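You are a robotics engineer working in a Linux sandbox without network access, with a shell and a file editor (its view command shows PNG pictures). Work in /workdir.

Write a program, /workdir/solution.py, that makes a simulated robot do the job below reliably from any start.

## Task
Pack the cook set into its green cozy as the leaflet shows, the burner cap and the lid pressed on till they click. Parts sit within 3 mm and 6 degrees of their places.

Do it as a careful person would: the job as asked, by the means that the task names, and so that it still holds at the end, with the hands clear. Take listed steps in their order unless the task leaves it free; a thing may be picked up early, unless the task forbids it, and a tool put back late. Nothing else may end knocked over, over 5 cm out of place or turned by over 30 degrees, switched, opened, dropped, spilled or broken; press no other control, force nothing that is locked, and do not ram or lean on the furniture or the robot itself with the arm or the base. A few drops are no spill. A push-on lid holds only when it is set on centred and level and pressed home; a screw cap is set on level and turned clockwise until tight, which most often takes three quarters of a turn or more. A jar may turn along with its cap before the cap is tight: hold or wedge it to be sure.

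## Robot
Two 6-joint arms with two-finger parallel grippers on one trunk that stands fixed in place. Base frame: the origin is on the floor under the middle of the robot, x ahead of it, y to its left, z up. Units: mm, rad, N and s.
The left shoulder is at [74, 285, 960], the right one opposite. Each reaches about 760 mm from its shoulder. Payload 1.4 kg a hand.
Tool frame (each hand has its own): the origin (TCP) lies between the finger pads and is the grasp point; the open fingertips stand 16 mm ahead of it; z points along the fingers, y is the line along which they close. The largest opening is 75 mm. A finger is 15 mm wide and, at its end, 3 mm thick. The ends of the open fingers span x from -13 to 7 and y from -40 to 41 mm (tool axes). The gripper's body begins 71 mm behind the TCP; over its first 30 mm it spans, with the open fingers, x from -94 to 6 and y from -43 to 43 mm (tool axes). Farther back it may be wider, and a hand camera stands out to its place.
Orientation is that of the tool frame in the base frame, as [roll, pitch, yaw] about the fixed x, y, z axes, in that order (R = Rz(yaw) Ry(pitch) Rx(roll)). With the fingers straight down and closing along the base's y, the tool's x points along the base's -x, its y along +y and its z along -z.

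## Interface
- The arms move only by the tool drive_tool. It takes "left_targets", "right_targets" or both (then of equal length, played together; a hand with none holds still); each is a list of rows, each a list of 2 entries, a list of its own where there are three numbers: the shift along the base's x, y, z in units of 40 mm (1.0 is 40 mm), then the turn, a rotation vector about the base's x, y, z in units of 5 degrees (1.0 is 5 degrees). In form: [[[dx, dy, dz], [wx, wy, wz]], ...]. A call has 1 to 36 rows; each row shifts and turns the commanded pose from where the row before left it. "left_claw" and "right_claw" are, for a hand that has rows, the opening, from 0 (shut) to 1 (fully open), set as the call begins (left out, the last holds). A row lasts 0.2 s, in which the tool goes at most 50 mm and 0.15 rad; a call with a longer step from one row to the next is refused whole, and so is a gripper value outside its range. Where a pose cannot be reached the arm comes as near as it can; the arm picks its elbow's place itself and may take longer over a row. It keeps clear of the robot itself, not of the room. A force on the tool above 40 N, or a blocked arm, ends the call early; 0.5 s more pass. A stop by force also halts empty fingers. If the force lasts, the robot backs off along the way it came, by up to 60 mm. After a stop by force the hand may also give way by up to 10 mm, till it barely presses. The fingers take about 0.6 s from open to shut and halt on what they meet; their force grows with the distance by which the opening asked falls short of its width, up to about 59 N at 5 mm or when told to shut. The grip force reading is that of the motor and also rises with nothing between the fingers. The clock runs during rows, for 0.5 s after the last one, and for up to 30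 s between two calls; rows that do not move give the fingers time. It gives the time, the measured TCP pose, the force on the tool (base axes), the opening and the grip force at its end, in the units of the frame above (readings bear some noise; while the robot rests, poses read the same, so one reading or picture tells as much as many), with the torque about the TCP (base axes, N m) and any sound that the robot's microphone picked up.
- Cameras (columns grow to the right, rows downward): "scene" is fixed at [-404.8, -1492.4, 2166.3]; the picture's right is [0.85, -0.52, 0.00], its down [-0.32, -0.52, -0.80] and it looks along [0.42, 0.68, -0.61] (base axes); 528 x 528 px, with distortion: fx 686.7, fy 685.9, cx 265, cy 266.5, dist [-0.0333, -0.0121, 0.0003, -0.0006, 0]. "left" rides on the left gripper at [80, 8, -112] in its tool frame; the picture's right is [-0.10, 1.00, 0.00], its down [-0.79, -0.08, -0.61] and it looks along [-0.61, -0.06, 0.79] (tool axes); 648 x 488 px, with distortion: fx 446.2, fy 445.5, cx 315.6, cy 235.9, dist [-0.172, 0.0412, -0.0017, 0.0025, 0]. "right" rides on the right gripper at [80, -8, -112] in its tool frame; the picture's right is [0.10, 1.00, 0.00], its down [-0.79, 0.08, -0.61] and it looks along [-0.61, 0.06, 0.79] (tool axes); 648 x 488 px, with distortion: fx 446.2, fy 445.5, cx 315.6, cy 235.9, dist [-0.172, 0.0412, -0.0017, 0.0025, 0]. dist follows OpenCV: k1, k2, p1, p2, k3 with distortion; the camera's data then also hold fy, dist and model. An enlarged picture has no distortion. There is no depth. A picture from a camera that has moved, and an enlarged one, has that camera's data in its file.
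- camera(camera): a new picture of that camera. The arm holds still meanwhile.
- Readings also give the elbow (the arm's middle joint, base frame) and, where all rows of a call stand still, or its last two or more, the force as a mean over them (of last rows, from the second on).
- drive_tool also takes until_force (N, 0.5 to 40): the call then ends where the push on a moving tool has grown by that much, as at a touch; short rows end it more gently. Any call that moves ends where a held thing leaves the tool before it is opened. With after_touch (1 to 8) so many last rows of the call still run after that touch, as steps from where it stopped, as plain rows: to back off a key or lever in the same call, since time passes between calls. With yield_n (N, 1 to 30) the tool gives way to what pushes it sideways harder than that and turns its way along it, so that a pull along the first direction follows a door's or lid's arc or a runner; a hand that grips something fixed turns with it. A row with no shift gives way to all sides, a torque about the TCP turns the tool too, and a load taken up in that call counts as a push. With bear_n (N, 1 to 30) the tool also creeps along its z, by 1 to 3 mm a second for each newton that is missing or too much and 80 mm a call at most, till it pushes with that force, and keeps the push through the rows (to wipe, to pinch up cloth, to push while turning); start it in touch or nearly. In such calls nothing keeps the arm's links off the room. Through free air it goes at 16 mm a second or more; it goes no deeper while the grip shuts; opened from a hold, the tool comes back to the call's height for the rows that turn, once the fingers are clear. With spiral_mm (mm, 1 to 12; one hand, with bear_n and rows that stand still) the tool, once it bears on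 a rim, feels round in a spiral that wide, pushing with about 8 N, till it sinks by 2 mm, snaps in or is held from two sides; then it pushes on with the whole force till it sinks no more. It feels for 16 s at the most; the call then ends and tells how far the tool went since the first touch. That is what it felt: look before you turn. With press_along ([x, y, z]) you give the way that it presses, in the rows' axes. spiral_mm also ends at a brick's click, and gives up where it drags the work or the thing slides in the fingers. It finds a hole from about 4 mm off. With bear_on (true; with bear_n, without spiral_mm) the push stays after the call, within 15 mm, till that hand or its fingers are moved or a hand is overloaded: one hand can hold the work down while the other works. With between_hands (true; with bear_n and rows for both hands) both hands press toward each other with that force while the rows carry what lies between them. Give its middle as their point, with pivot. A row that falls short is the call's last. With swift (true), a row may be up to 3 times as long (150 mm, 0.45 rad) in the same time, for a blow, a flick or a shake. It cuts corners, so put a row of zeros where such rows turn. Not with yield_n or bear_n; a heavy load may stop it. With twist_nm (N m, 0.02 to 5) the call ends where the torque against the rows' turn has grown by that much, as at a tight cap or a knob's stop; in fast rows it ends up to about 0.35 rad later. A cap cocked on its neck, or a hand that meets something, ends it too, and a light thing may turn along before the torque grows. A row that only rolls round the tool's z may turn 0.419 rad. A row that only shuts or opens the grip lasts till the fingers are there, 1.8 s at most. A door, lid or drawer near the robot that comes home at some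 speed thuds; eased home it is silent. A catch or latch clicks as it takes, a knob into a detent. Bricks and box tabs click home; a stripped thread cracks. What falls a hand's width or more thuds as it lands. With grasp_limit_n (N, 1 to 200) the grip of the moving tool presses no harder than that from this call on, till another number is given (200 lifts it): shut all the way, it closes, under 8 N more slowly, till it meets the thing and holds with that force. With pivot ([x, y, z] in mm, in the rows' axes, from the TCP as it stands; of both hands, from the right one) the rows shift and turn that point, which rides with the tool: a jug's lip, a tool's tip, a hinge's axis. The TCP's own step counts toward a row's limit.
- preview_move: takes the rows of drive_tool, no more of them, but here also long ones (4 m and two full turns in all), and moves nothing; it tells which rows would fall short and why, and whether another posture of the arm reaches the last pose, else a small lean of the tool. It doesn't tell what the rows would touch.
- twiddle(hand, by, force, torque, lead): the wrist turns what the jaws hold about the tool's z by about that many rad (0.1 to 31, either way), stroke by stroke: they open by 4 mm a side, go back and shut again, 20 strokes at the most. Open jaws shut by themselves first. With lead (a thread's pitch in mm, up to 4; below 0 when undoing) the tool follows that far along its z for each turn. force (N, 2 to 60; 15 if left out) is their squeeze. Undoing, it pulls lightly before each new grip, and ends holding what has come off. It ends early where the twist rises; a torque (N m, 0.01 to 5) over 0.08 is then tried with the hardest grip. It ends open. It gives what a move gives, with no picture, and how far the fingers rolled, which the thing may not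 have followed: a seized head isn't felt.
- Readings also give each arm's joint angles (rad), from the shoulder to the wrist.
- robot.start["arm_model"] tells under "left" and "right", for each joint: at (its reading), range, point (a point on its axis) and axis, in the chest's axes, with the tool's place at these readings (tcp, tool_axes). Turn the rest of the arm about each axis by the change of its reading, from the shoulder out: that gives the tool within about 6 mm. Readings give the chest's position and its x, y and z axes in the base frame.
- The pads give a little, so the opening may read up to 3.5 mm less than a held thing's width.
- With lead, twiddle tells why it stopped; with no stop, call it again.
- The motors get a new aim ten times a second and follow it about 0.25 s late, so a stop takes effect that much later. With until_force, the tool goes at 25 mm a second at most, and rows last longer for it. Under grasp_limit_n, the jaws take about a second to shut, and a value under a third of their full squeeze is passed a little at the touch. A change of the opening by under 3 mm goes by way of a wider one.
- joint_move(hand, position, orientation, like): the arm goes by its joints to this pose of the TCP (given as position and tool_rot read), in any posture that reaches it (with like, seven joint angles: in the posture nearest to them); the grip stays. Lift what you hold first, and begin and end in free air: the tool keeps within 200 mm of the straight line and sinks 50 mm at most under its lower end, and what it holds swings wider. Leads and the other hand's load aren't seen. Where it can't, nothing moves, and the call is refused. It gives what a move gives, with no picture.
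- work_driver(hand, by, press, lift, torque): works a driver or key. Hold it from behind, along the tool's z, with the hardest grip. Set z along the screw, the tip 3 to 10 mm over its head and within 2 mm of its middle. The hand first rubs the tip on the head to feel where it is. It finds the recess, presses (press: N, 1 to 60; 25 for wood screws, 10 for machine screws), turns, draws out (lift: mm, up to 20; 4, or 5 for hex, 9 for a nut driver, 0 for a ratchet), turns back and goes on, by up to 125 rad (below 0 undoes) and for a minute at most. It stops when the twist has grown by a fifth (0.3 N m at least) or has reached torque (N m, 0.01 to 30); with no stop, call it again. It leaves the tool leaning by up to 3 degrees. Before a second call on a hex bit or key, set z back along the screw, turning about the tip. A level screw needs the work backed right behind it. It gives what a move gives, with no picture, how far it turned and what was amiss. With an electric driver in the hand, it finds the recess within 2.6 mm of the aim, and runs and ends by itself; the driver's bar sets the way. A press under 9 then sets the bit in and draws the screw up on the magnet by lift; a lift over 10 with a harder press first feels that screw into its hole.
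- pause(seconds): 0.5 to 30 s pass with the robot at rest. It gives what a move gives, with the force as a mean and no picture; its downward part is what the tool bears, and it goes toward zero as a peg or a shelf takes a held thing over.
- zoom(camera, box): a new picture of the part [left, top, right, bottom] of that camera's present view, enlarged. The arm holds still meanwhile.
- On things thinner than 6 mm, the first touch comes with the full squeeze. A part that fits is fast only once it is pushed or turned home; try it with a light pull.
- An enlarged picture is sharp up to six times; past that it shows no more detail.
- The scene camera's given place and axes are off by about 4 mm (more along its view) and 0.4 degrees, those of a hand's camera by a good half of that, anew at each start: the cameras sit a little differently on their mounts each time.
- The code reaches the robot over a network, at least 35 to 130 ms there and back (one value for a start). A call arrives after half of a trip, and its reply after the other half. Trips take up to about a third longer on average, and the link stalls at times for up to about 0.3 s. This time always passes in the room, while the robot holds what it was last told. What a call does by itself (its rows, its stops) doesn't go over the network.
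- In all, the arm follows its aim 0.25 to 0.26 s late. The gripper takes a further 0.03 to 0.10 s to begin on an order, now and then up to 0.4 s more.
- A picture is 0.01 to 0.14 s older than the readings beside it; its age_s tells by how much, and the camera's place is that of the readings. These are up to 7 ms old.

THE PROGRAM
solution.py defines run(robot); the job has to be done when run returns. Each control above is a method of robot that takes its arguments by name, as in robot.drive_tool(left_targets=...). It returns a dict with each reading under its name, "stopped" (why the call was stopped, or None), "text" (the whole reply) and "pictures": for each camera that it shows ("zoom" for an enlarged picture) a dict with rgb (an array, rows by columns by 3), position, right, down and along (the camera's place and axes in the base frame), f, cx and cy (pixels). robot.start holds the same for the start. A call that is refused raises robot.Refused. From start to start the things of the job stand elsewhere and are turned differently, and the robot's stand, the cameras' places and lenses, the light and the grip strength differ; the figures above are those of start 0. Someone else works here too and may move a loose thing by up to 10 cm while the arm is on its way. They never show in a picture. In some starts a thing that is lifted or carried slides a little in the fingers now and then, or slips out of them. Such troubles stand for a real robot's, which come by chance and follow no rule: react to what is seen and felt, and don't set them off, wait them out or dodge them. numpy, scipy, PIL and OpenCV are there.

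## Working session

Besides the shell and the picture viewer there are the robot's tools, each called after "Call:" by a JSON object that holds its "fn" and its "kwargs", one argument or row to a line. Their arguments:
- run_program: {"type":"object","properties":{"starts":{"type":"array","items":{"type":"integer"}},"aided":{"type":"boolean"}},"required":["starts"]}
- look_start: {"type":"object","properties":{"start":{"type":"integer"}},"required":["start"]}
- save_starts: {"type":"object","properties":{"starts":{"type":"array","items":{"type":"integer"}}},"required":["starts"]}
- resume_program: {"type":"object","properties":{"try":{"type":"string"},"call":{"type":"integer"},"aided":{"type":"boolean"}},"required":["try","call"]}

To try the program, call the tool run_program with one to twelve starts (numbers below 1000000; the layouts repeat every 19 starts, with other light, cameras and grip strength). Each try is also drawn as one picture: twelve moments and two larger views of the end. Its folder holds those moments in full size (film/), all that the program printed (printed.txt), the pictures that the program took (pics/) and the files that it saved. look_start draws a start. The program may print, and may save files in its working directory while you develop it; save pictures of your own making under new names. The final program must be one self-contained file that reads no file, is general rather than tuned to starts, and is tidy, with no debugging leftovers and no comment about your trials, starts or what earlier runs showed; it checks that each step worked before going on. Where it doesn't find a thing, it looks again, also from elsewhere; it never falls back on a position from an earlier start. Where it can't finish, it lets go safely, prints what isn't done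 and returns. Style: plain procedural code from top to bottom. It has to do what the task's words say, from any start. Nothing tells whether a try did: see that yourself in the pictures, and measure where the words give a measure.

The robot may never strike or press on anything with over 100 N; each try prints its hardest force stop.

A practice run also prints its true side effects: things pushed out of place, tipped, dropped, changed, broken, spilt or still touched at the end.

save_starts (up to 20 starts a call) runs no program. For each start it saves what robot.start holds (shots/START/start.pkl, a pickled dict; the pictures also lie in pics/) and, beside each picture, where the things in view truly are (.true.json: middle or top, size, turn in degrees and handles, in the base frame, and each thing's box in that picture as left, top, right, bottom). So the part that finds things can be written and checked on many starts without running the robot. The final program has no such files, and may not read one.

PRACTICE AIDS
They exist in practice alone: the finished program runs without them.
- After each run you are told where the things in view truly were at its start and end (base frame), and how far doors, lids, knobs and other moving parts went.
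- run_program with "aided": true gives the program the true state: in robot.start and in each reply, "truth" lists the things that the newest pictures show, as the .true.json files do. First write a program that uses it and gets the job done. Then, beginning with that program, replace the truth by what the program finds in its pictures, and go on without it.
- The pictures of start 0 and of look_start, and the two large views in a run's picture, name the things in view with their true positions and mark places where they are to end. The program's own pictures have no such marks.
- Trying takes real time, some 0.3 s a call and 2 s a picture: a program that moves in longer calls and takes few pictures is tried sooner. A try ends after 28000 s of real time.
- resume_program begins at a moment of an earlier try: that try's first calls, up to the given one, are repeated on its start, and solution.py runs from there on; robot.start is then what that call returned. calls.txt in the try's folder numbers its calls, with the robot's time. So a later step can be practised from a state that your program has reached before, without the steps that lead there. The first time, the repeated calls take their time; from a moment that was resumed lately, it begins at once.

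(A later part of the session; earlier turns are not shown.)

```bash
cd /workdir; ls runs/002_start2 runs/002_start2/pics; cat runs/002_start2/calls.txt; cat > mont.py <<'E'
import sys
from PIL import Image, ImageDraw
out=sys.argv[1]; cols=int(sys.argv[2]); w=int(sys.argv[3]); fs=sys.argv[4:]
ims=[Image.open(f).convert('RGB') for f in fs]
h=max(int(w*i.size[1]/i.size[0]) for i in ims)
M=Image.new('RGB',(cols*w,h*((len(ims)+cols-1)//cols)))
for k,i in enumerate(ims):
    j=i.resize((w,int(w*i.size[1]/i.size[0])),Image.LANCZOS)
    ImageDraw.Draw(j).text((3,3),'/'.join(fs[k].split('/')[-3:]).replace('pics/',''),fill=(255,0,255))
    M.paste(j,((k%cols)*w,(k//cols)*h))
M.save(out)
E
python3 mont.py m.png 4 480 runs/002_start2/pics/*zoom*.png
```

```text
runs/002_start2:
calls.txt
film
film.png
pics
printed.txt
solution.py

runs/002_start2/pics:
000_left.json
000_left.png
000_right.json
000_right.png
000_scene.json
000_scene.png
001_zoom.json
001_zoom.png
002_zoom.json
002_zoom.png
003_zoom.json
003_zoom.png
004_zoom.json
004_zoom.png
005_zoom.json
005_zoom.png
006_zoom.json
006_zoom.png
007_zoom.json
007_zoom.png
008_zoom.json
008_zoom.png
009_zoom.json
009_zoom.png
010_zoom.json
010_zoom.png
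1 0.1 s zoom
2 0.2 s zoom
3 0.3 s zoom
4 0.4 s zoom
5 0.5 s zoom
6 0.6 s zoom
7 0.8 s zoom
8 0.9 s zoom
9 1.0 s zoom
10 1.1 s zoom
```

View /workdir/m.png

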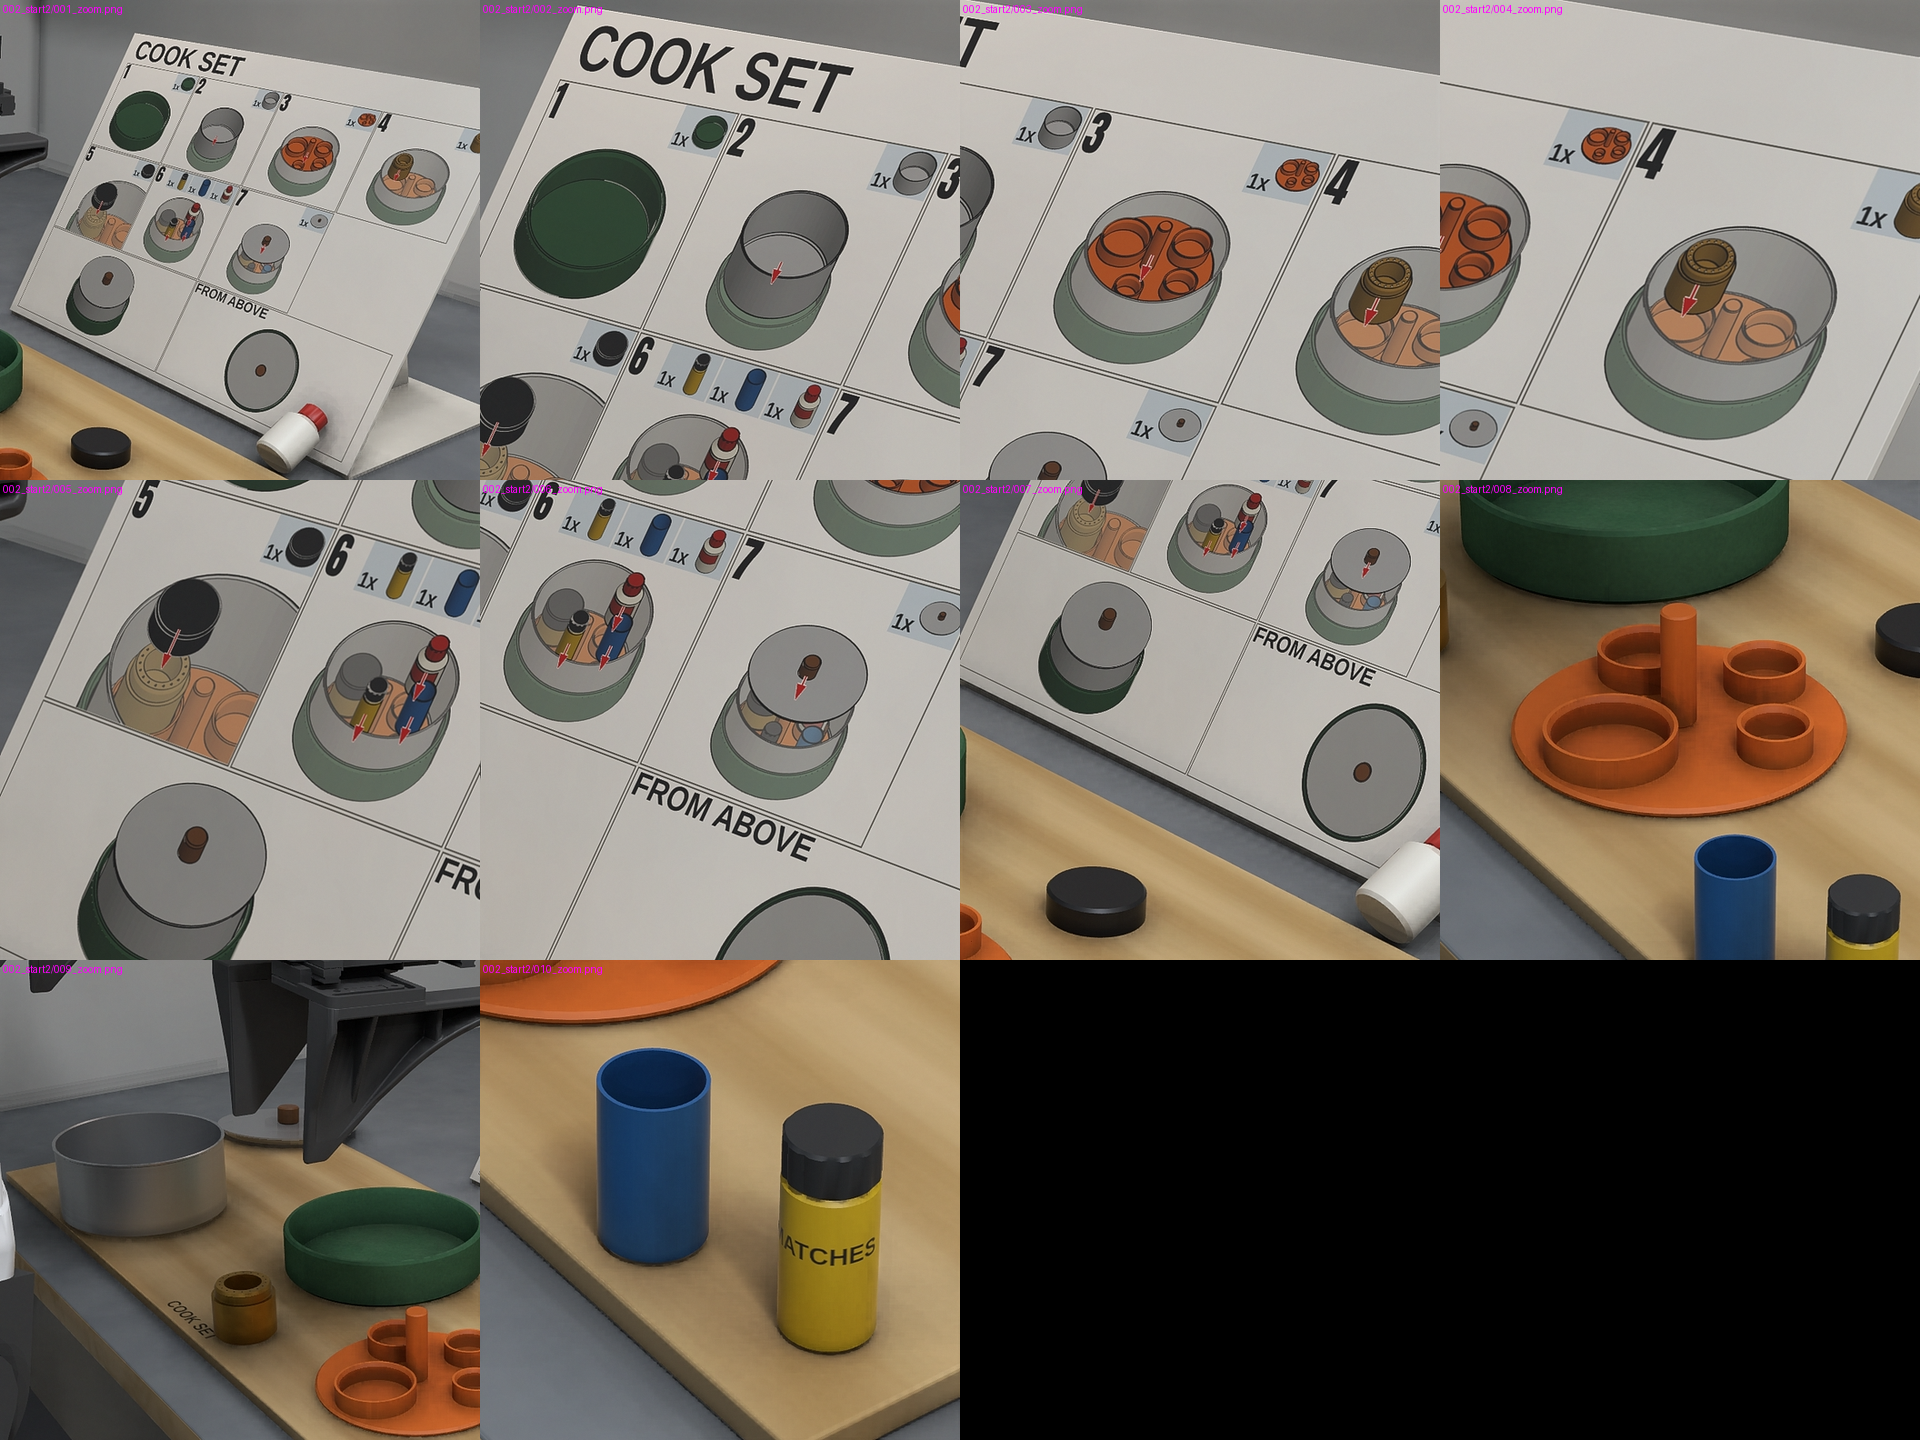

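View /workdir/runs/002_start2/film.png

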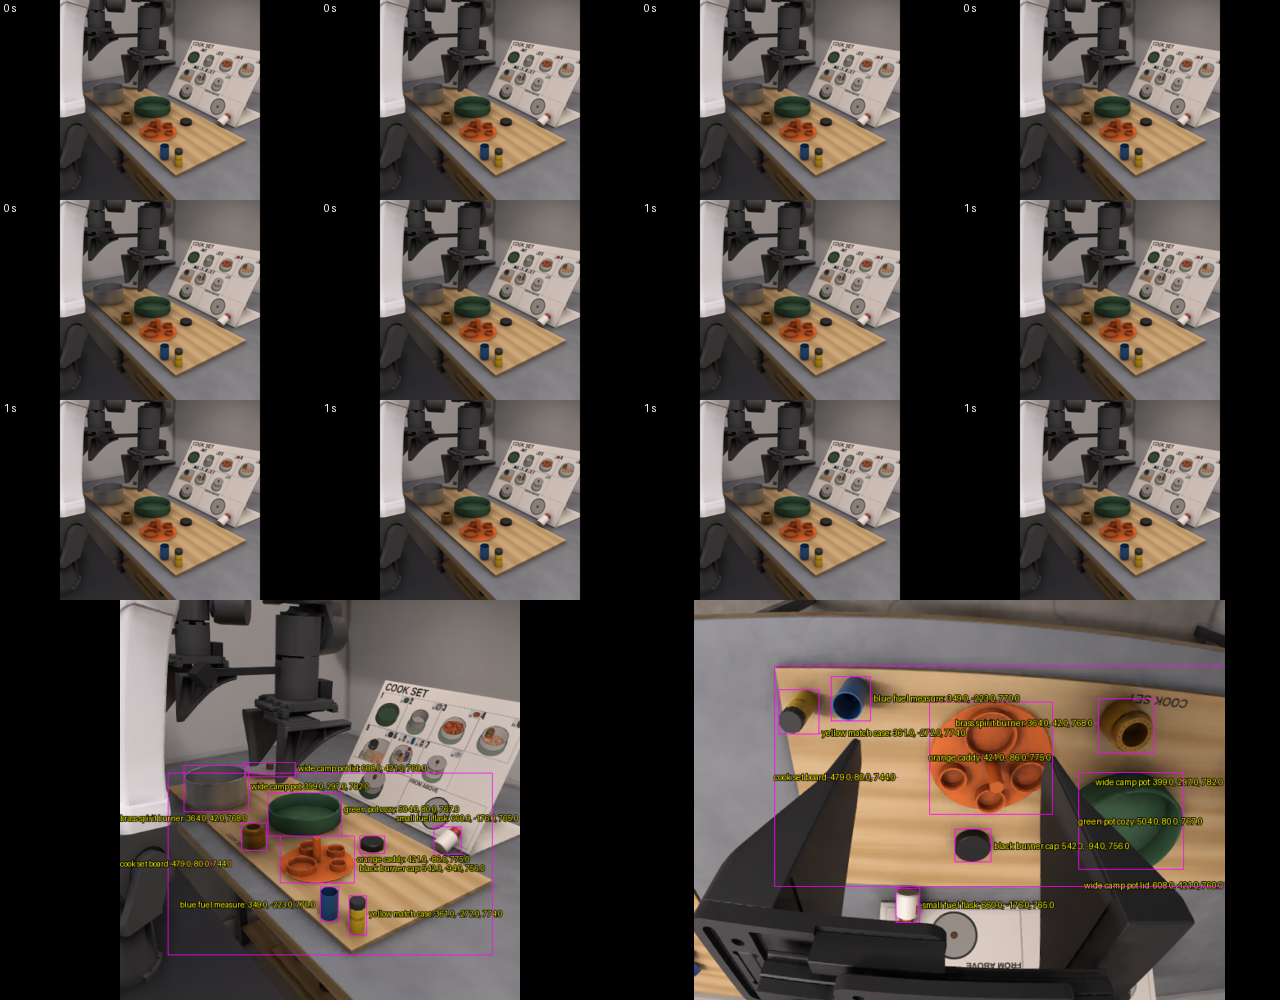

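Call:
{"fn": "look_start", "kwargs": {
  "start": 13
}}

```text
t: 0.0
left_position: [263.8, 70.8, 996.0]
left_tool_rot: [-3.136, -0.002, -3.141]
left_ft_force: [0.2, 0.2, -0.2]
left_moment: [-0.02, 0.01, -0.01]
left_width: 75.1
left_gripper_force: 0.0
left_joint angles: [0.744, 0.253, 0.0, 1.477, 1.41, 1.566, 0.744]
left_elbow: [122.0, 241.6, 1211.9]
right_position: [274.9, -189.8, 1016.0]
right_tool_rot: [3.138, -0.002, 3.14]
right_ft_force: [0.2, -1.3, -0.7]
right_moment: [-0.02, 0.03, 0.02]
right_width: 75.0
right_gripper_force: 0.0
right_joint angles: [0.4, 0.044, 0.0, 1.639, 1.459, 1.567, 0.401]
right_elbow: [89.6, -291.5, 1224.2]
chest position: [0.0, 0.2, 960.0]
chest axes: [[1.0, 0.0, 0.0], [0.0, 1.0, 0.0], [0.0, 0.0, 1.0]]
pictures: runs/003_start13/pics/000_scene.png, runs/003_start13/pics/000_right.png, runs/003_start13/pics/000_left.png
```

```bash
cd /workdir; cat > solution.py <<'E'
import numpy as np, os, pickle, time
from scipy.spatial.transform import Rotation as Ro
def rot(r,h): return Ro.from_euler('xyz',r[h+'_tool_rot']).as_matrix()
def run(robot):
    print(os.getcwd(), os.path.exists('/workdir/mont.py'), os.cpu_count())
    h='right'
    r=robot.start
    p=np.array(r[h+'_position']); R=rot(r,h)
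    def mv(d,w=(0,0,0),n=None,**kw):
        nonlocal p,R
        d=np.array(d,float); w=np.array(w,float)
        n=n or int(max(1,np.ceil(np.linalg.norm(d)/25),np.ceil(np.linalg.norm(w)/6)))
        t=time.time()
        r=robot.drive_tool(**{h+'_targets':[[list(d/40/n),list(w/5/n)]]*n},**kw)
        p=p+d; R=Ro.from_rotvec(np.radians(w)).as_matrix()@R
        print(r['t'],d,w,'cmd',p.round(1),'err',(np.array(r[h+'_position'])-p).round(1),np.degrees(Ro.from_matrix(rot(r,h)@R.T).as_rotvec()).round(2),'F',r[h+'_ft_force'],r['stopped'],list(r['pictures']),round(time.time()-t,2))
        return r
    r=mv([0,0,0]); print(r['text']); print(r.keys())
    mv([60,0,0]); mv([0,0,0]); mv([0,0,-80]); mv([0,0,0]); mv([0,0,0])
    for ax in range(3):
        for s in (1,-1):
            for i in range(7):
                d=np.zeros(3); d[ax]=s*1.0; mv(d)
    mv([100,0,0]); mv([-100,0,0]); mv([0,-100,0]); mv([0,100,0]); mv([0,0,50]); mv([0,0,-50])
    mv([0,0,0],[0,0,40]); mv([0,0,0],[0,0,-40]); mv([0,0,0],[0,20,0]); mv([0,0,0],[0,-20,0])
    r=robot.pause(seconds=2); print(r['text'])
    r=robot.camera(camera='right'); print(r['text']); print(r.keys())
    print(robot.preview_move(right_targets=[[[10,0,0],[0,0,0]],[[0,0,0],[0,0,30]]]))
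E
```

```text
(no output)
```

Call:
{"fn": "run_program", "kwargs": {
  "starts": [13],
  "aided": true
}}

```text
start 13: the program ran to its end; ended at 54 s after 61 calls; force stops 0; side effects: none; picture: runs/004_start13/film.png
truly, at the start (base frame, mm): wide camp pot middle [374.0, 205.0, 782.0], turned -90.0 degrees; orange caddy middle [384.0, -150.0, 775.0], turned -90.0 degrees; brass spirit burner middle [441.0, -365.0, 764.0], turned -163.0 degrees; small fuel flask middle [509.0, -279.0, 774.0], turned -147.0 degrees; blue fuel measure middle [308.0, -26.0, 770.0], turned -13.0 degrees; yellow match case middle [266.0, -83.0, 765.0], turned -178.0 degrees; black burner cap middle [494.0, -148.0, 756.0], turned 47.0 degrees; wide camp pot lid middle [493.0, 401.0, 761.0], turned 135.0 degrees; cook set board middle [429.0, 30.0, 744.0], turned -90.0 degrees; green pot cozy middle [454.0, 30.0, 767.0], turned -90.0 degrees
truly, at the end (base frame, mm): wide camp pot middle [374.0, 205.0, 782.0], turned -90.0 degrees; orange caddy middle [384.0, -150.0, 775.0], turned -90.0 degrees; brass spirit burner middle [441.0, -365.0, 764.0], turned -163.0 degrees; small fuel flask middle [509.0, -279.0, 774.0], turned -147.0 degrees; blue fuel measure middle [308.0, -26.0, 770.0], turned -13.0 degrees; yellow match case middle [266.0, -83.0, 765.0], turned -178.0 degrees; black burner cap middle [494.0, -148.0, 756.0], turned 47.0 degrees; wide camp pot lid middle [493.0, 401.0, 761.0], turned 135.0 degrees; cook set board middle [429.0, 30.0, 744.0], turned -90.0 degrees; green pot cozy middle [454.0, 30.0, 767.0], turned -90.0 degrees; cook set leaflet middle [722.0, -57.0, 873.0], turned -96.0 degrees
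n: [335.1, -189.6, 935.6]
right_tool_rot: [3.133, -0.005, -3.138]
right_ft_force: [2.0, 0.4, 0.8]
right_mean force: [1.91, 0.48, 0.54]
right_moment: [0.01, 0.04, 0.01]
right_width: 75.0
right_gripper_force: 0.0
right_joint angles: [0.328, 0.265, 0.0, 1.702, 1.178, 1.56, 0.325]
right_elbow: [143.6, -272.1, 1216.9]
chest position: [0.0, 0.2, 960.0]
chest axes: [[1.0, 0.0, 0.0], [0.0, 1.0, 0.0], [0.0, 0.0, 1.0]]
taken
dict_keys(['stopped', 'text', 'taken', 'truth', 'pictures'])
{'stopped': None, 'text': 'right hand would fall short: row 1, 2 (row 1: joint 4 at its end (1 is at the shoulder); short by 257.0 mm and 0.0 rad; no clear posture reaches the last pose from here)', 'right hand would fall short': 'row 1, 2 (row 1: joint 4 at its end (1 is at the shoulder); short by 257.0 mm and 0.0 rad; no clear posture reaches the last pose from here)', 'truth': [{'name': 'wide camp pot', 'centre': [374.0, 205.0, 782.0], 'size': [140.0, 140.0, 66.0], 'yaw': -90.0, 'tilt': 0, 'foot_top_z': [749.0, 815.0]}, {'name': 'orange caddy', 'centre': [384.0, -150.0, 775.0], 'size': [131.0, 131.0, 52.0], 'yaw': -90.0, 'tilt': 0, 'foot_top_z': [749.0, 801.0]}, {'name': 'brass spirit burner', 'centre': [441.0, -365.0, 764.0], 'size': [44.0, 44.0, 38.0], 'yaw': -163.0, 'tilt': 17, 'foot_top_z': [738.0, 790.0]}, {'name': 'small fuel flask', 'centre': [509.0, -279.0, 774.0], 'size': [32.0, 32.0, 51.0], 'yaw': -147.0, 'tilt': 0, 'foot_top_z': [749.0, 800.0]}, {'name': 'blue fuel measure', 'centre': [308.0, -26.0, 770.0], 'size': [26.0, 26.0, 42.0], 'yaw': -13.0, 'tilt': 0, 'foot_top_z': [749.0, 791.0]}, {'name': 'yellow match case', 'centre': [266.0, -83.0, 765.0], 'size': [22.0, 22.0, 51.0], 'yaw': -178.0, 'tilt': 0, 'foot_top_z': [740.0, 791.0]}, {'name': 'black burner cap', 'centre': [494.0, -148.0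, 756.0], 'size': [45.0, 45.0, 14.0], 'yaw': 47.0, 'tilt': 0, 'foot_top_z': [749.0, 762.0]}, {'name': 'wide camp pot lid', 'centre': [493.0, 401.0, 761.0], 'size': [143.0, 143.0, 25.0], 'yaw': 135.0, 'tilt': 0, 'foot_top_z': [749.0, 774.0]}, {'name': 'cook set board', 'centre': [429.0, 30.0, 744.0], 'size': [760.0, 300.0, 9.0], 'yaw': -90.0, 'tilt': 0, 'foot_top_z': [740.0, 749.0]}, {'name': 'green pot cozy', 'centre': [454.0, 30.0, 767.0], 'size': [154.0, 154.0, 36.0], 'yaw': -90.0, 'tilt': 0, 'foot_top_z': [749.0, 785.0]}, {'name': 'cook set leaflet', 'centre': [722.0, -57.0, 873.0], 'size': [420.0, 193.0, 265.0], 'yaw': -96.0, 'tilt': 0, 'foot_top_z': [740.0, 1005.0]}], 'pictures': {}}
```

```bash
cd /workdir; cat runs/004*/printed.txt | cut -c1-900
```

```text
/workdir/runs/004_start13 True 2
0.8 [0. 0. 0.] [0. 0. 0.] cmd [ 274.9 -189.8 1016. ] err [ 0.1 -0.2  0. ] [0. 0. 0.] F [0.3, 0.2, 0.1] None [] 0.72
t: 0.8
left_position: [264.0, 70.9, 996.0]
left_tool_rot: [-3.136, -0.002, -3.141]
left_ft_force: [0.7, -0.5, 0.3]
left_mean force: [-0.01, 0.02, -0.12]
left_moment: [-0.01, 0.01, -0.01]
left_width: 75.1
left_gripper_force: 0.0
left_joint angles: [0.744, 0.253, 0.0, 1.477, 1.41, 1.566, 0.744]
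left_elbow: [122.0, 241.6, 1211.9]
right_position: [275.0, -190.0, 1016.0]
right_tool_rot: [3.138, -0.002, 3.14]
right_ft_force: [0.3, 0.2, 0.1]
right_mean force: [0.08, -0.41, 0.03]
right_moment: [-0.02, -0.01, -0.01]
right_width: 75.0
right_gripper_force: 0.1
right_joint angles: [0.4, 0.044, 0.0, 1.639, 1.459, 1.567, 0.401]
right_elbow: [89.6, -291.5, 1224.2]
right joints allow a turn about the tool's z of: [1.745, -2.618]
chest position: [0.0, 0.2, 960.0]
chest axes: [[1.0, 0.0, 0.0], [0.0, 1.0, 0.0], [0.0, 0.0, 1.0]]
dict_keys(['stopped', 'text', 't', 'left_position', 'left_tool_rot', 'left_ft_force', 'left_mean force', 'left_moment', 'left_width', 'left_gripper_force', 'left_joint angles', 'left_elbow', 'right_position', 'right_tool_rot', 'right_ft_force', 'right_mean force', 'right_moment', 'right_width', 'right_gripper_force', 'right_joint angles', 'right_elbow', "right joints allow a turn about the tool's z of", 'chest position', 'chest axes', 'truth', 'pictures'])
1.9 [60.  0.  0.] [0. 0. 0.] cmd [ 334.9 -189.8 1016. ] err [-1.   0.5 -0.3] [ 0.11 -0.23  0.  ] F [-4.6, -1.5, -3.0] None [] 0.94
2.7 [0. 0. 0.] [0. 0. 0.] cmd [ 334.9 -189.8 1016. ] err [-0.7  0.7 -0.4] [ 0.11 -0.34 -0.11] F [-1.5, -0.6, -1.7] None [] 0.59
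4.0 [  0.   0. -80.] [0. 0. 0.] cmd [ 334.9 -189.8  936. ] err [-0.4  1.3  1.9] [ 0.11 -0.23  0.  ] F [2.8, 1.4, 2.0] None [] 1.08
4.8 [0. 0. 0.] [0. 0. 0.] cmd [ 334.9 -189.8  936. ] err [-0.6  1.2  1.9] [-0.   -0.23 -0.  ] F [0.5, 0.0, 1.3] None [] 0.58
5.5 [0. 0. 0.] [0. 0. 0.] cmd [ 334.9 -189.8  936. ] err [-0.6  1.2  1.8] [-0.   -0.23 -0.  ] F [0.8, 1.1, 1.3] None [] 0.57
6.3 [1. 0. 0.] [0. 0. 0.] cmd [ 335.9 -189.8  936. ] err [-1.3  1.3  1.4] [-0.   -0.11 -0.  ] F [-0.8, 0.0, 0.4] None [] 1.28
7.1 [1. 0. 0.] [0. 0. 0.] cmd [ 336.9 -189.8  936. ] err [-1.9  0.   0.4] [-0.11  0.11 -0.11] F [-3.0, -0.5, -1.0] None [] 0.59
7.8 [1. 0. 0.] [0. 0. 0.] cmd [ 337.9 -189.8  936. ] err [-2.9  0.1  0.4] [ 0.    0.11 -0.11] F [-2.4, 0.2, -1.7] None [] 0.6
8.6 [1. 0. 0.] [0. 0. 0.] cmd [ 338.9 -189.8  936. ] err [-1.3  0.8  0.7] [-0.   -0.11 -0.11] F [-2.1, -0.5, -0.7] None [] 0.59
9.3 [1. 0. 0.] [0. 0. 0.] cmd [ 339.9 -189.8  936. ] err [-1.1  0.1  0.7] [-0.   -0.11 -0.11] F [-2.0, -0.6, -0.6] None [] 0.57
10.1 [1. 0. 0.] [0. 0. 0.] cmd [ 340.9 -189.8  936. ] err [-1.2  0.5  0.1] [-0.   -0.   -0.11] F [-1.9, -0.6, -0.4] None [] 0.58
10.8 [1. 0. 0.] [0. 0. 0.] cmd [ 341.9 -189.8  936. ] err [-1.3  0.7  0.3] [-0.   -0.11 -0.11] F [-2.7, -0.7, -1.3] None [] 0.64
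11.6 [-1.  0.  0.] [0. 0. 0.] cmd [ 340.9 -189.8  936. ] err [-0.3  0.7  0.3] [-0.   -0.11 -0.11] F [-2.2, 0.9, -0.6] None [] 1.18
12.4 [-1.  0.  0.] [0. 0. 0.] cmd [ 339.9 -189.8  936. ] err [0.7 0.7 0.3] [-0.   -0.11 -0.11] F [-0.2, 1.9, 0.6] None [] 0.63
13.1 [-1.  0.  0.] [0. 0. 0.] cmd [ 338.9 -189.8  936. ] err [1.3 0.5 0.1] [-0.   -0.   -0.11] F [4.2, 1.6, 0.6] None [] 0.65
13.9 [-1.  0.  0.] [0. 0. 0.] cmd [ 337.9 -189.8  936. ] err [ 0.9  0.2 -0.9] [-0.11  0.17 -0.11] F [2.8, 1.4, 0.7] None [] 0.63
14.6 [-1.  0.  0.] [0. 0. 0.] cmd [ 336.9 -189.8  936. ] err [ 0.5  0.1 -0.7] [-0.11  0.17  0.  ] F [1.3, 0.4, -0.4] None [] 0.62
15.4 [-1.  0.  0.] [0. 0. 0.] cmd [ 335.9 -189.8  936. ] err [ 1.   0.4 -0.4] [-0.11  0.17  0.  ] F [1.7, 0.7, 0.3] None [] 0.63
16.1 [-1.  0.  0.] [0. 0. 0.] cmd [ 334.9 -189.8  936. ] err [ 0.3  0.5 -0.6] [-0.11  0.17  0.11] F [5.9, 1.8, 0.2] None [] 0.59
16.9 [0. 1. 0.] [0. 0. 0.] cmd [ 334.9 -188.8  936. ] err [ 0.5 -0.4 -0.7] [-0.11  0.17  0.11] F [-0.3, 0.0, -0.3] None [] 1.17
17.6 [0. 1. 0.] [0. 0. 0.] cmd [ 334.9 -187.8  936. ] err [ 0.4 -1.  -0.7] [-0.11  0.17  0.11] F [1.1, -1.1, 0.3] None [] 0.58
18.4 [0. 1. 0.] [0. 0. 0.] cmd [ 334.9 -186.8  936. ] err [ 0.1 -1.1 -0.6] [-0.11  0.17  0.11] F [-0.4, 0.2, -1.2] None [] 0.61
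19.1 [0. 1. 0.] [0. 0. 0.] cmd [ 334.9 -185.8  936. ] err [-0.2 -1.4 -0.8] [-0.11  0.17  0.11] F [-1.1, -0.8, -0.2] None [] 0.6
19.9 [0. 1. 0.] [0. 0. 0.] cmd [ 334.9 -184.8  936. ] err [-0.6 -1.4 -0.6] [-0.11  0.17  0.11] F [-0.1, 0.6, -0.7] None [] 0.6
20.6 [0. 1. 0.] [0. 0. 0.] cmd [ 334.9 -183.8  936. ] err [-0.4 -2.3 -0.4] [-0.11  0.17  0.11] F [-0.8, -0.4, -0.3] None [] 0.61
21.4 [0. 1. 0.] [0. 0. 0.] cmd [ 334.9 -182.8  936. ] err [-0.7 -1.5 -0.4] [-0.11  0.11  0.18] F [0.7, -0.9, 0.4] None [] 0.62
22.1 [ 0. -1.  0.] [0. 0. 0.] cmd [ 334.9 -183.8  936. ] err [-0.8 -0.7 -0.3] [-0.11  0.17  0.11] F [-0.8, -1.9, -1.0] None [] 1.27
22.9 [ 0. -1.  0.] [0. 0. 0.] cmd [ 334.9 -184.8  936. ] err [-0.5 -0.4 -0.7] [-0.11  0.11  0.11] F [-1.0, -0.5, -0.7] None [] 0.64
23.7 [ 0. -1.  0.] [0. 0. 0.] cmd [ 334.9 -185.8  936. ] err [-0.1  0.3 -0.8] [ 0.    0.11 -0.  ] F [0.5, 0.2, 0.1] None [] 0.7
24.4 [ 0. -1.  0.] [0. 0. 0.] cmd [ 334.9 -186.8  936. ] err [-0.1  0.3 -0.5] [-0.11  0.11  0.  ] F [0.5, 1.1, -0.1] None [] 0.69
25.2 [ 0. -1.  0.] [0. 0. 0.] cmd [ 334.9 -187.8  936. ] err [ 0.2  1.  -0.7] [ 0.    0.11 -0.  ] F [0.6, 0.9, 1.3] None [] 0.66
25.9 [ 0. -1.  0.] [0. 0. 0.] cmd [ 334.9 -188.8  936. ] err [-0.1  1.6 -0.7] [-0.11  0.11  0.  ] F [5.2, 2.6, 1.8] None [] 0.66
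26.7 [ 0. -1.  0.] [0. 0. 0.] cmd [ 334.9 -189.8  936. ] err [-0.2  0.9 -0.9] [-0.11  0.17  0.  ] F [1.9, 0.7, 0.7] None [] 0.61
27.4 [0. 0. 1.] [0. 0. 0.] cmd [ 334.9 -189.8  937. ] err [-0.2  0.9 -1.9] [-0.11  0.17  0.  ] F [2.4, 1.4, -0.2] None [] 1.23
28.2 [0. 0. 1.] [0. 0. 0.] cmd [ 334.9 -189.8  938. ] err [-0.4  0.6 -2.8] [-0.11  0.29  0.  ] F [1.6, 1.3, -0.1] None [] 0.67
28.9 [0. 0. 1.] [0. 0. 0.] cmd [ 334.9 -189.8  939. ] err [-0.7  0.2 -3.6] [-0.24  0.4   0.  ] F [-0.1, 0.1, -1.5] None [] 0.6
29.7 [0. 0. 1.] [0. 0. 0.] cmd [ 334.9 -189.8  940. ] err [-1.4  0.5 -2.8] [-0.24  0.4   0.13] F [-4.4, -2.0, -3.2] None [] 0.68
30.4 [0. 0. 1.] [0. 0. 0.] cmd [ 334.9 -189.8  941. ] err [-0.4  0.3 -1.9] [-0.11  0.17  0.  ] F [0.1, -0.3, -1.0] None [] 0.66
31.2 [0. 0. 1.] [0. 0. 0.] cmd [ 334.9 -189.8  942. ] err [-1.   0.6 -2.3] [-0.11  0.29  0.  ] F [-4.1, -1.5, -4.1] None [] 0.66
31.9 [0. 0. 1.] [0. 0. 0.] cmd [ 334.9 -189.8  943. ] err [-0.5 -0.4 -3.1] [-0.11  0.29  0.  ] F [-1.3, 0.6, -2.0] None [] 0.66
32.7 [ 0.  0. -1.] [0. 0. 0.] cmd [ 334.9 -189.8  942. ] err [-0.3  0.5 -1.8] [-0.11  0.17  0.  ] F [2.9, 1.8, 0.6] None [] 1.26
33.4 [ 0.  0. -1.] [0. 0. 0.] cmd [ 334.9 -189.8  941. ] err [ 0.  0. -1.] [-0.11  0.17  0.  ] F [0.8, 0.2, -0.8] None [] 0.63
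34.2 [ 0.  0. -1.] [0. 0. 0.] cmd [ 334.9 -189.8  940. ] err [ 0.1  0.4 -0.3] [-0.11  0.06  0.  ] F [2.6, 1.1, -0.5] None [] 0.61
34.9 [ 0.  0. -1.] [0. 0. 0.] cmd [ 334.9 -189.8  939. ] err [ 0.4  0.2 -0.3] [-0.11  0.06  0.  ] F [-0.4, -0.5, 0.7] None [] 0.63
35.7 [ 0.  0. -1.] [0. 0. 0.] cmd [ 334.9 -189.8  938. ] err [0.5 0.5 0.2] [0. 0. 0.] F [1.0, 0.5, 0.7] None [] 0.67
36.5 [ 0.  0. -1.] [0. 0. 0.] cmd [ 334.9 -189.8  937. ] err [0.4 0.5 1.2] [0. 0. 0.] F [0.9, 0.3, 0.9] None [] 0.63
37.2 [ 0.  0. -1.] [0. 0. 0.] cmd [ 334.9 -189.8  936. ] err [0.2 0.3 0.2] [0. 0. 0.] F [4.4, 0.8, 1.9] None [] 0.66
38.6 [100.   0.   0.] [0. 0. 0.] cmd [ 434.9 -189.8  936. ] err [-1.2  0.3  0.6] [-0.   -0.11 -0.  ] F [-11.3, -1.7, -3.3] None [] 1.68
39.9 [-100.    0.    0.] [0. 0. 0.] cmd [ 334.9 -189.8  936. ] err [ 1.  -1.3 -1.1] [-0.11  0.17  0.13] F [5.1, 0.7, 2.1] None [] 1.09
41.3 [   0. -100.    0.] [0. 0. 0.] cmd [ 334.9 -289.8  936. ] err [ 0.6  0.3 -1.5] [-0.17  0.17 -0.11] F [0.8, 0.4, -0.1] None [] 1.09
42.6 [  0. 100.   0.] [0. 0. 0.] cmd [ 334.9 -189.8  936. ] err [ 0.5  0.2 -0.3] [ 0.11 -0.34  0.18] F [3.7, 0.7, 0.1] None [] 1.08
43.6 [ 0.  0. 50.] [0. 0. 0.] cmd [ 334.9 -189.8  986. ] err [-0.7 -0.2 -3.2] [-0.24  0.52  0.18] F [0.5, -1.4, -3.2] None [] 1.41
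44.6 [  0.   0. -50.] [0. 0. 0.] cmd [ 334.9 -189.8  936. ] err [0.7 0.3 2.3] [ 0.11 -0.4   0.18] F [-3.1, -1.7, 0.0] None [] 0.86
46.5 [0. 0. 0.] [ 0.  0. 40.] cmd [ 334.9 -189.8  936. ] err [ 0.8  0.5 -0.2] [ 0.07 -0.09 -0.28] F [2.6, 0.7, -0.5] None [] 1.56
48.7 [0. 0. 0.] [  0.   0. -40.] cmd [ 334.9 -189.8  936. ] err [ 0.2  0.1 -0.6] [0.11 0.17 0.3 ] F [6.6, 3.2, 2.1] None [] 1.6
50.0 [0. 0. 0.] [ 0. 20.  0.] cmd [ 334.9 -189.8  936. ] err [-0.1  0.9  0.8] [-0.25 -0.4   0.1 ] F [-8.3, -2.1, -1.8] None [] 1.72
51.4 [0. 0. 0.] [  0. -20.   0.] cmd [ 334.9 -189.8  936. ] err [ 0.5  0.2 -0.3] [0.4  0.17 0.18] F [5.3, 2.1, 2.0] None [] 1.11
t: 53.9
left_position: [263.9, 70.9, 996.0]
left_tool_rot: [-3.136, -0.002, -3.141]
left_ft_force: [0.6, -0.6, -0.7]
left_mean force: [0.1, 0.08, 0.05]
left_moment: [0.02, 0.0, -0.01]
left_width: 75.1
left_gripper_force: 0.1
left_joint angles: [0.744, 0.253, 0.0, 1.477, 1.41, 1.566, 0.744]
left_elbow: [122.0, 241.6, 1211.9]
right_position: [335.1, -189.6, 935.6]
right_tool_rot: [3.133, -0.005, -3.138]
right_ft_force: [2.0, 0.4, 0.8]
right_mean force: [1.91, 0.48, 0.54]
right_moment: [0.01, 0.04, 0.01]
right_width: 75.0
right_gripper_force: 0.0
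right_joint angles: [0.328, 0.265, 0.0, 1.702, 1.178, 1.56, 0.325]
right_elbow: [143.6, -272.1, 1216.9]
chest position: [0.0, 0.2, 960.0]
chest axes: [[1.0, 0.0, 0.0], [0.0, 1.0, 0.0], [0.0, 0.0, 1.0]]
taken
dict_keys(['stopped', 'text', 'taken', 'truth', 'pictures'])
{'stopped': None, 'text': 'right hand would fall short: row 1, 2 (row 1: joint 4 at its end (1 is at the shoulder); short by 257.0 mm and 0.0 rad; no clear posture reaches the last pose from here)', 'right hand would fall short': 'row 1, 2 (row 1: joint 4 at its end (1 is at the shoulder); short by 257.0 mm and 0.0 rad; no clear posture reaches the last pose from here)', 'truth': [{'name': 'wide camp pot', 'centre': [374.0, 205.0, 782.0], 'size': [140.0, 140.0, 66.0], 'yaw': -90.0, 'tilt': 0, 'foot_top_z': [749.0, 815.0]}, {'name': 'orange caddy', 'centre': [384.0, -150.0, 775.0], 'size': [131.0, 131.0, 52.0], 'yaw': -90.0, 'tilt': 0, 'foot_top_z': [749.0, 801.0]}, {'name': 'brass spirit burner', 'centre': [441.0, -365.0, 764.0], 'size': [44.0, 44.0, 38.0], 'yaw': -163.0, 'tilt': 17, 'foot_top_z': [738.0, 790.0]}, {'name': 'small fuel flask', 'centre': [509.0, -279.0, 774.0], 'size': [32
```

```bash
cd /workdir; cat > lib0.py <<'E'
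import numpy as np, pickle, json, cv2
from scipy.spatial.transform import Rotation as Ro
S={}
def rot(r,h): return Ro.from_euler('xyz',r[h+'_tool_rot']).as_matrix()
def init(robot):
    S['robot']=robot; S['r']=robot.start; S['log']=[]
    for h in('left','right'):
        S[h]=[np.array(robot.start[h+'_position']),rot(robot.start,h)]
def down(yaw,pitch=0,roll=0):
    return Ro.from_euler('z',yaw,degrees=True).as_matrix()@Ro.from_euler('y',-pitch,degrees=True).as_matrix()@Ro.from_euler('x',roll,degrees=True).as_matrix()@np.diag([-1.,1,-1])
def goto(h,p=None,R=None,claw=None,step=40,**kw):
    p0,R0=S[h]; p=p0 if p is None else np.array(p,float); R=R0 if R is None else R
    d=p-p0; w=np.degrees(Ro.from_matrix(R@R0.T).as_rotvec())
    n=int(max(1,np.ceil(np.linalg.norm(d)/step),np.ceil(np.linalg.norm(w)/8)))
    a={h+'_targets':[[list(d/40/n),list(w/5/n)]]*n}
    if claw is not None: a[h+'_claw']=claw
    r=S['robot'].drive_tool(**a,**kw); S['r']=r; S[h]=[p,R]
    print(r['t'],h,'cmd',p.round(1),'err',(np.array(r[h+'_position'])-p).round(1),np.degrees(Ro.from_matrix(rot(r,h)@R.T).as_rotvec()).round(1),'F',r[h+'_ft_force'],'w',r[h+'_width'],r['stopped'])
    return r
def keep(r,tag):
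    p=list(r['pictures'].values())[0]
    S['log'].append(dict(tag=tag,pic=p,r={k:v for k,v in S['r'].items() if k not in('pictures','text')},truth=r.get('truth')))
    return p
def pic(c,tag=''): return keep(S['robot'].camera(camera=c),c+':'+tag)
def proj(p,X):
    X=np.atleast_2d(X)-p['position']; x=X@p['right']/(X@p['along']); y=X@p['down']/(X@p['along'])
    if 'dist' in p:
        k1,k2,p1,p2,k3=p['dist']; r2=x*x+y*y; g=1+k1*r2+k2*r2*r2
        x,y=x*g+2*p1*x*y+p2*(r2+2*x*x),y*g+p1*(r2+2*y*y)+2*p2*x*y
    return np.c_[p['cx']+p['f']*x,p['cy']+p.get('fy',p['f'])*y]
def zoom(c,box,tag=''): return keep(S['robot'].zoom(camera=c,box=[int(b) for b in box]),c+':zoom:'+tag)
def zoom_at(c,p,X,rad,tag=''):
    u=proj(p,X)[0]; s=p['f']*rad/np.linalg.norm(np.array(X)-p['position']); H,W=p['rgb'].shape[:2]
    sx=s*W/H; u=np.clip(u,[sx,s],[W-sx,H-s])
    return zoom(c,[u[0]-sx,u[1]-s,u[0]+sx,u[1]+s],tag)
def truth(r): return {t['name']:t for t in r['truth']}
def save(): pickle.dump(S['log'],open('log.pkl','wb'))
E
cat > solution.py <<'E'
import sys; sys.path.insert(0,'/workdir')
from lib0 import *
def run(robot):
    init(robot); T=truth(robot.start); sc=robot.start['pictures']['scene']
    goto('left',[300,330,1050])
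    P=np.array([400,-190,1000.])
    a=np.degrees(np.arctan2(P[1]-sc['position'][1],P[0]-sc['position'][0])); print(a)
    for yaw,claw in((a-90,1),(a,1),(a,0.45),(a,0),(a-90,0)):
        goto('right',P,down(yaw),claw); goto('right'); goto('right')
        zoom_at('scene',sc,P+[0,0,55],110,'finger'); 
        if yaw==a: pic('right','finger')
    goto('right',P,down(0),1)
    for n,h in(('orange caddy',60),('brass spirit burner',40),('black burner cap',40),('blue fuel measure',40),('yellow match case',40)):
        c=np.array(T[n]['centre']); top=T[n]['foot_top_z'][1]
        goto('right',[c[0],c[1],top+h+20],down(0)); p=pic('right',n)
        zoom_at('right',p,c,T[n]['size'][0]*0.5+25,n)
    goto('right',[330,-300,950])
    for n,h in(('green pot cozy',80),('wide camp pot',60),('wide camp pot lid',70)):
        c=np.array(T[n]['centre']); top=T[n]['foot_top_z'][1]
        goto('left',[c[0]-30,c[1],top+h+20],down(0)); p=pic('left',n)
        zoom_at('left',p,c,T[n]['size'][0]*0.5+15,n)
        zoom_at('scene',sc,c,T[n]['size'][0]*0.5+10,n)
    for n in('orange caddy','brass spirit burner','black burner cap','blue fuel measure','yellow match case','small fuel flask'):
        zoom_at('scene',sc,T[n]['centre'],T[n]['size'][0]*0.5+25,n)
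    save()
E
```

```text
(no output)
```

Call:
{"fn": "run_program", "kwargs": {
  "starts": [2],
  "aided": true
}}

```text
start 2: the program ran to its end; ended at 39 s after 59 calls; force stops 0; side effects: none; picture: runs/005_start2/film.png
truly, at the start (base frame, mm): wide camp pot middle [399.0, 297.0, 782.0], turned -46.0 degrees; orange caddy middle [421.0, -86.0, 775.0], turned 10.0 degrees; brass spirit burner middle [364.0, 42.0, 768.0], turned -59.0 degrees; small fuel flask middle [660.0, -176.0, 765.0], turned 125.0 degrees; blue fuel measure middle [349.0, -223.0, 770.0], turned 108.0 degrees; yellow match case middle [361.0, -272.0, 774.0], turned -51.0 degrees; black burner cap middle [542.0, -94.0, 756.0], turned 167.0 degrees; wide camp pot lid middle [608.0, 421.0, 760.0], turned 103.0 degrees; cook set board middle [479.0, 80.0, 744.0], turned -90.0 degrees; green pot cozy middle [504.0, 80.0, 767.0], turned -90.0 degrees
truly, at the end (base frame, mm): wide camp pot middle [399.0, 297.0, 782.0], turned -46.0 degrees; orange caddy middle [421.0, -86.0, 775.0], turned 10.0 degrees; brass spirit burner middle [364.0, 42.0, 768.0], turned -59.0 degrees; small fuel flask middle [660.0, -176.0, 765.0], turned 125.0 degrees; blue fuel measure middle [349.0, -223.0, 770.0], turned 108.0 degrees; yellow match case middle [361.0, -272.0, 774.0], turned -51.0 degrees; black burner cap middle [542.0, -94.0, 756.0], turned 167.0 degrees; wide camp pot lid middle [608.0, 421.0, 760.0], turned 103.0 degrees; green pot cozy middle [504.0, 80.0, 767.0], turned -90.0 degrees; cook set board middle [479.0, 80.0, 744.0], turned -90.0 degrees; cook set leaflet middle [772.0, -7.0, 873.0], turned -91.0 degrees
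w 74.9 None
3.9 right cmd [ 400. -190. 1000.] err [ 0.1  1.5 -0.1] [-0.2 -0.2  0.4] F [-0.9, -0.6, -0.3] w 74.9 None
4.7 right cmd [ 400. -190. 1000.] err [ 0.1  1.5 -0.1] [-0.2 -0.2  0.4] F [-1.6, 0.1, -0.3] w 74.9 None
7.8 right cmd [ 400. -190. 1000.] err [ 0.7 -0.9 -1.6] [-0.1  0.3 -0.6] F [5.8, 0.4, 1.7] w 74.9 None
8.6 right cmd [ 400. -190. 1000.] err [ 0.5 -0.9 -1.8] [-0.2  0.4 -0.6] F [2.9, 0.6, 0.6] w 74.9 None
9.4 right cmd [ 400. -190. 1000.] err [ 0.5 -0.9 -1.7] [-0.2  0.4 -0.6] F [2.5, 1.1, 0.1] w 74.9 None
10.6 right cmd [ 400. -190. 1000.] err [ 0.1 -0.3 -1.7] [-0.1  0.2 -0.3] F [1.4, 0.0, 1.0] w 33.4 None
11.3 right cmd [ 400. -190. 1000.] err [ 0.1 -0.3 -1.7] [ 0.   0.1 -0.3] F [1.5, 0.2, 1.1] w 33.4 None
12.2 right cmd [ 400. -190. 1000.] err [ 0.1 -0.2 -1.7] [ 0.   0.1 -0.3] F [1.7, 0.6, 0.2] w 33.4 None
13.3 right cmd [ 400. -190. 1000.] err [-0.1 -0.7 -1.7] [-0.1  0.3 -0.1] F [-0.1, 0.6, -0.6] w 0.0 None
14.2 right cmd [ 400. -190. 1000.] err [-0.1 -0.7 -1.7] [-0.1  0.3 -0.1] F [-1.0, -0.1, -1.9] w 0.0 None
14.9 right cmd [ 400. -190. 1000.] err [-0.1 -0.7 -1.7] [-0.1  0.3 -0.1] F [-1.0, -0.1, -1.2] w 0.0 None
18.2 right cmd [ 400. -190. 1000.] err [ 0.   1.4 -1.2] [-0.2  0.1  0.4] F [4.5, 1.1, 1.3] w 0.0 None
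19.0 right cmd [ 400. -190. 1000.] err [-0.4  1.1 -1.8] [-0.2  0.3  0.4] F [2.8, 0.1, 0.6] w 0.0 None
19.8 right cmd [ 400. -190. 1000.] err [-0.4  1.1 -1.8] [-0.2  0.3  0.4] F [3.4, 1.5, 0.7] w 0.0 None
21.5 right cmd [ 400. -190. 1000.] err [-0.7 -0.7 -0.3] [-0.1 -0.3 -0.3] F [-5.4, -2.4, -2.3] w 74.8 None
22.9 right cmd [421. -86. 881.] err [-1.5 -0.4  1.1] [0.1 0.1 0. ] F [-8.0, -5.2, -1.0] w 74.8 None
24.5 right cmd [364.  42. 847.] err [0.4 1.6 1.8] [ 0.5 -0.2  0.1] F [-2.2, -2.7, 0.3] w 74.8 None
26.1 right cmd [542. -94. 822.] err [-70.7  52.6   7.8] [ 0.   0.2 -0.2] F [-4.0, -2.6, 1.4] w 74.8 None
28.2 right cmd [ 349. -223.  851.] err [-70.3  52.6   8.7] [ 0.   0.2 -0.1] F [4.9, 2.2, -0.6] w 74.8 None
29.4 right cmd [ 361. -272.  860.] err [-68.1  52.6   7. ] [-0.  -0.2 -0. ] F [4.3, 3.1, -0.4] w 74.8 None
30.8 right cmd [ 330. -300.  950.] err [-69.5  52.    6.4] [-0.2  0.2 -0.1] F [2.7, 2.7, -0.7] w 74.8 None
33.2 left cmd [474.  80. 885.] err [-16.  -75.9   6.4] [-4.  -6.1 -0.1] F [-13.1, 8.4, -3.5] w 75.2 None
35.6 left cmd [369. 297. 895.] err [-34.3 -62.3   0.7] [ 0.1 -0.7 -0. ] F [4.2, -1.5, 0.7] w 75.2 None
38.0 left cmd [578. 421. 872.] err [-15.9 -67.7   5.1] [ 1.4 -9.4 -0.1] F [-2.7, -0.6, -2.8] w 75.2 None
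```

```bash
cd /workdir; ls runs/005*/pics | grep png | tr '\n' ' '; python3 mont.py m.png 4 480 $(ls runs/005*/pics/*.png | sed -n 4,11p)
```

```text
000_left.png 000_right.png 000_scene.png 005_zoom.png 010_zoom.png 011_right.png 015_zoom.png 016_right.png 021_zoom.png 022_right.png 027_zoom.png 030_right.png 031_zoom.png 034_right.png 035_zoom.png 037_right.png 038_zoom.png 040_right.png 041_zoom.png 043_right.png 044_zoom.png 048_left.png 049_zoom.png 050_zoom.png 053_left.png 054_zoom.png 055_zoom.png 057_left.png 058_zoom.png 059_zoom.png 060_zoom.png 061_zoom.png 062_zoom.png 063_zoom.png 064_zoom.png 065_zoom.png 
```

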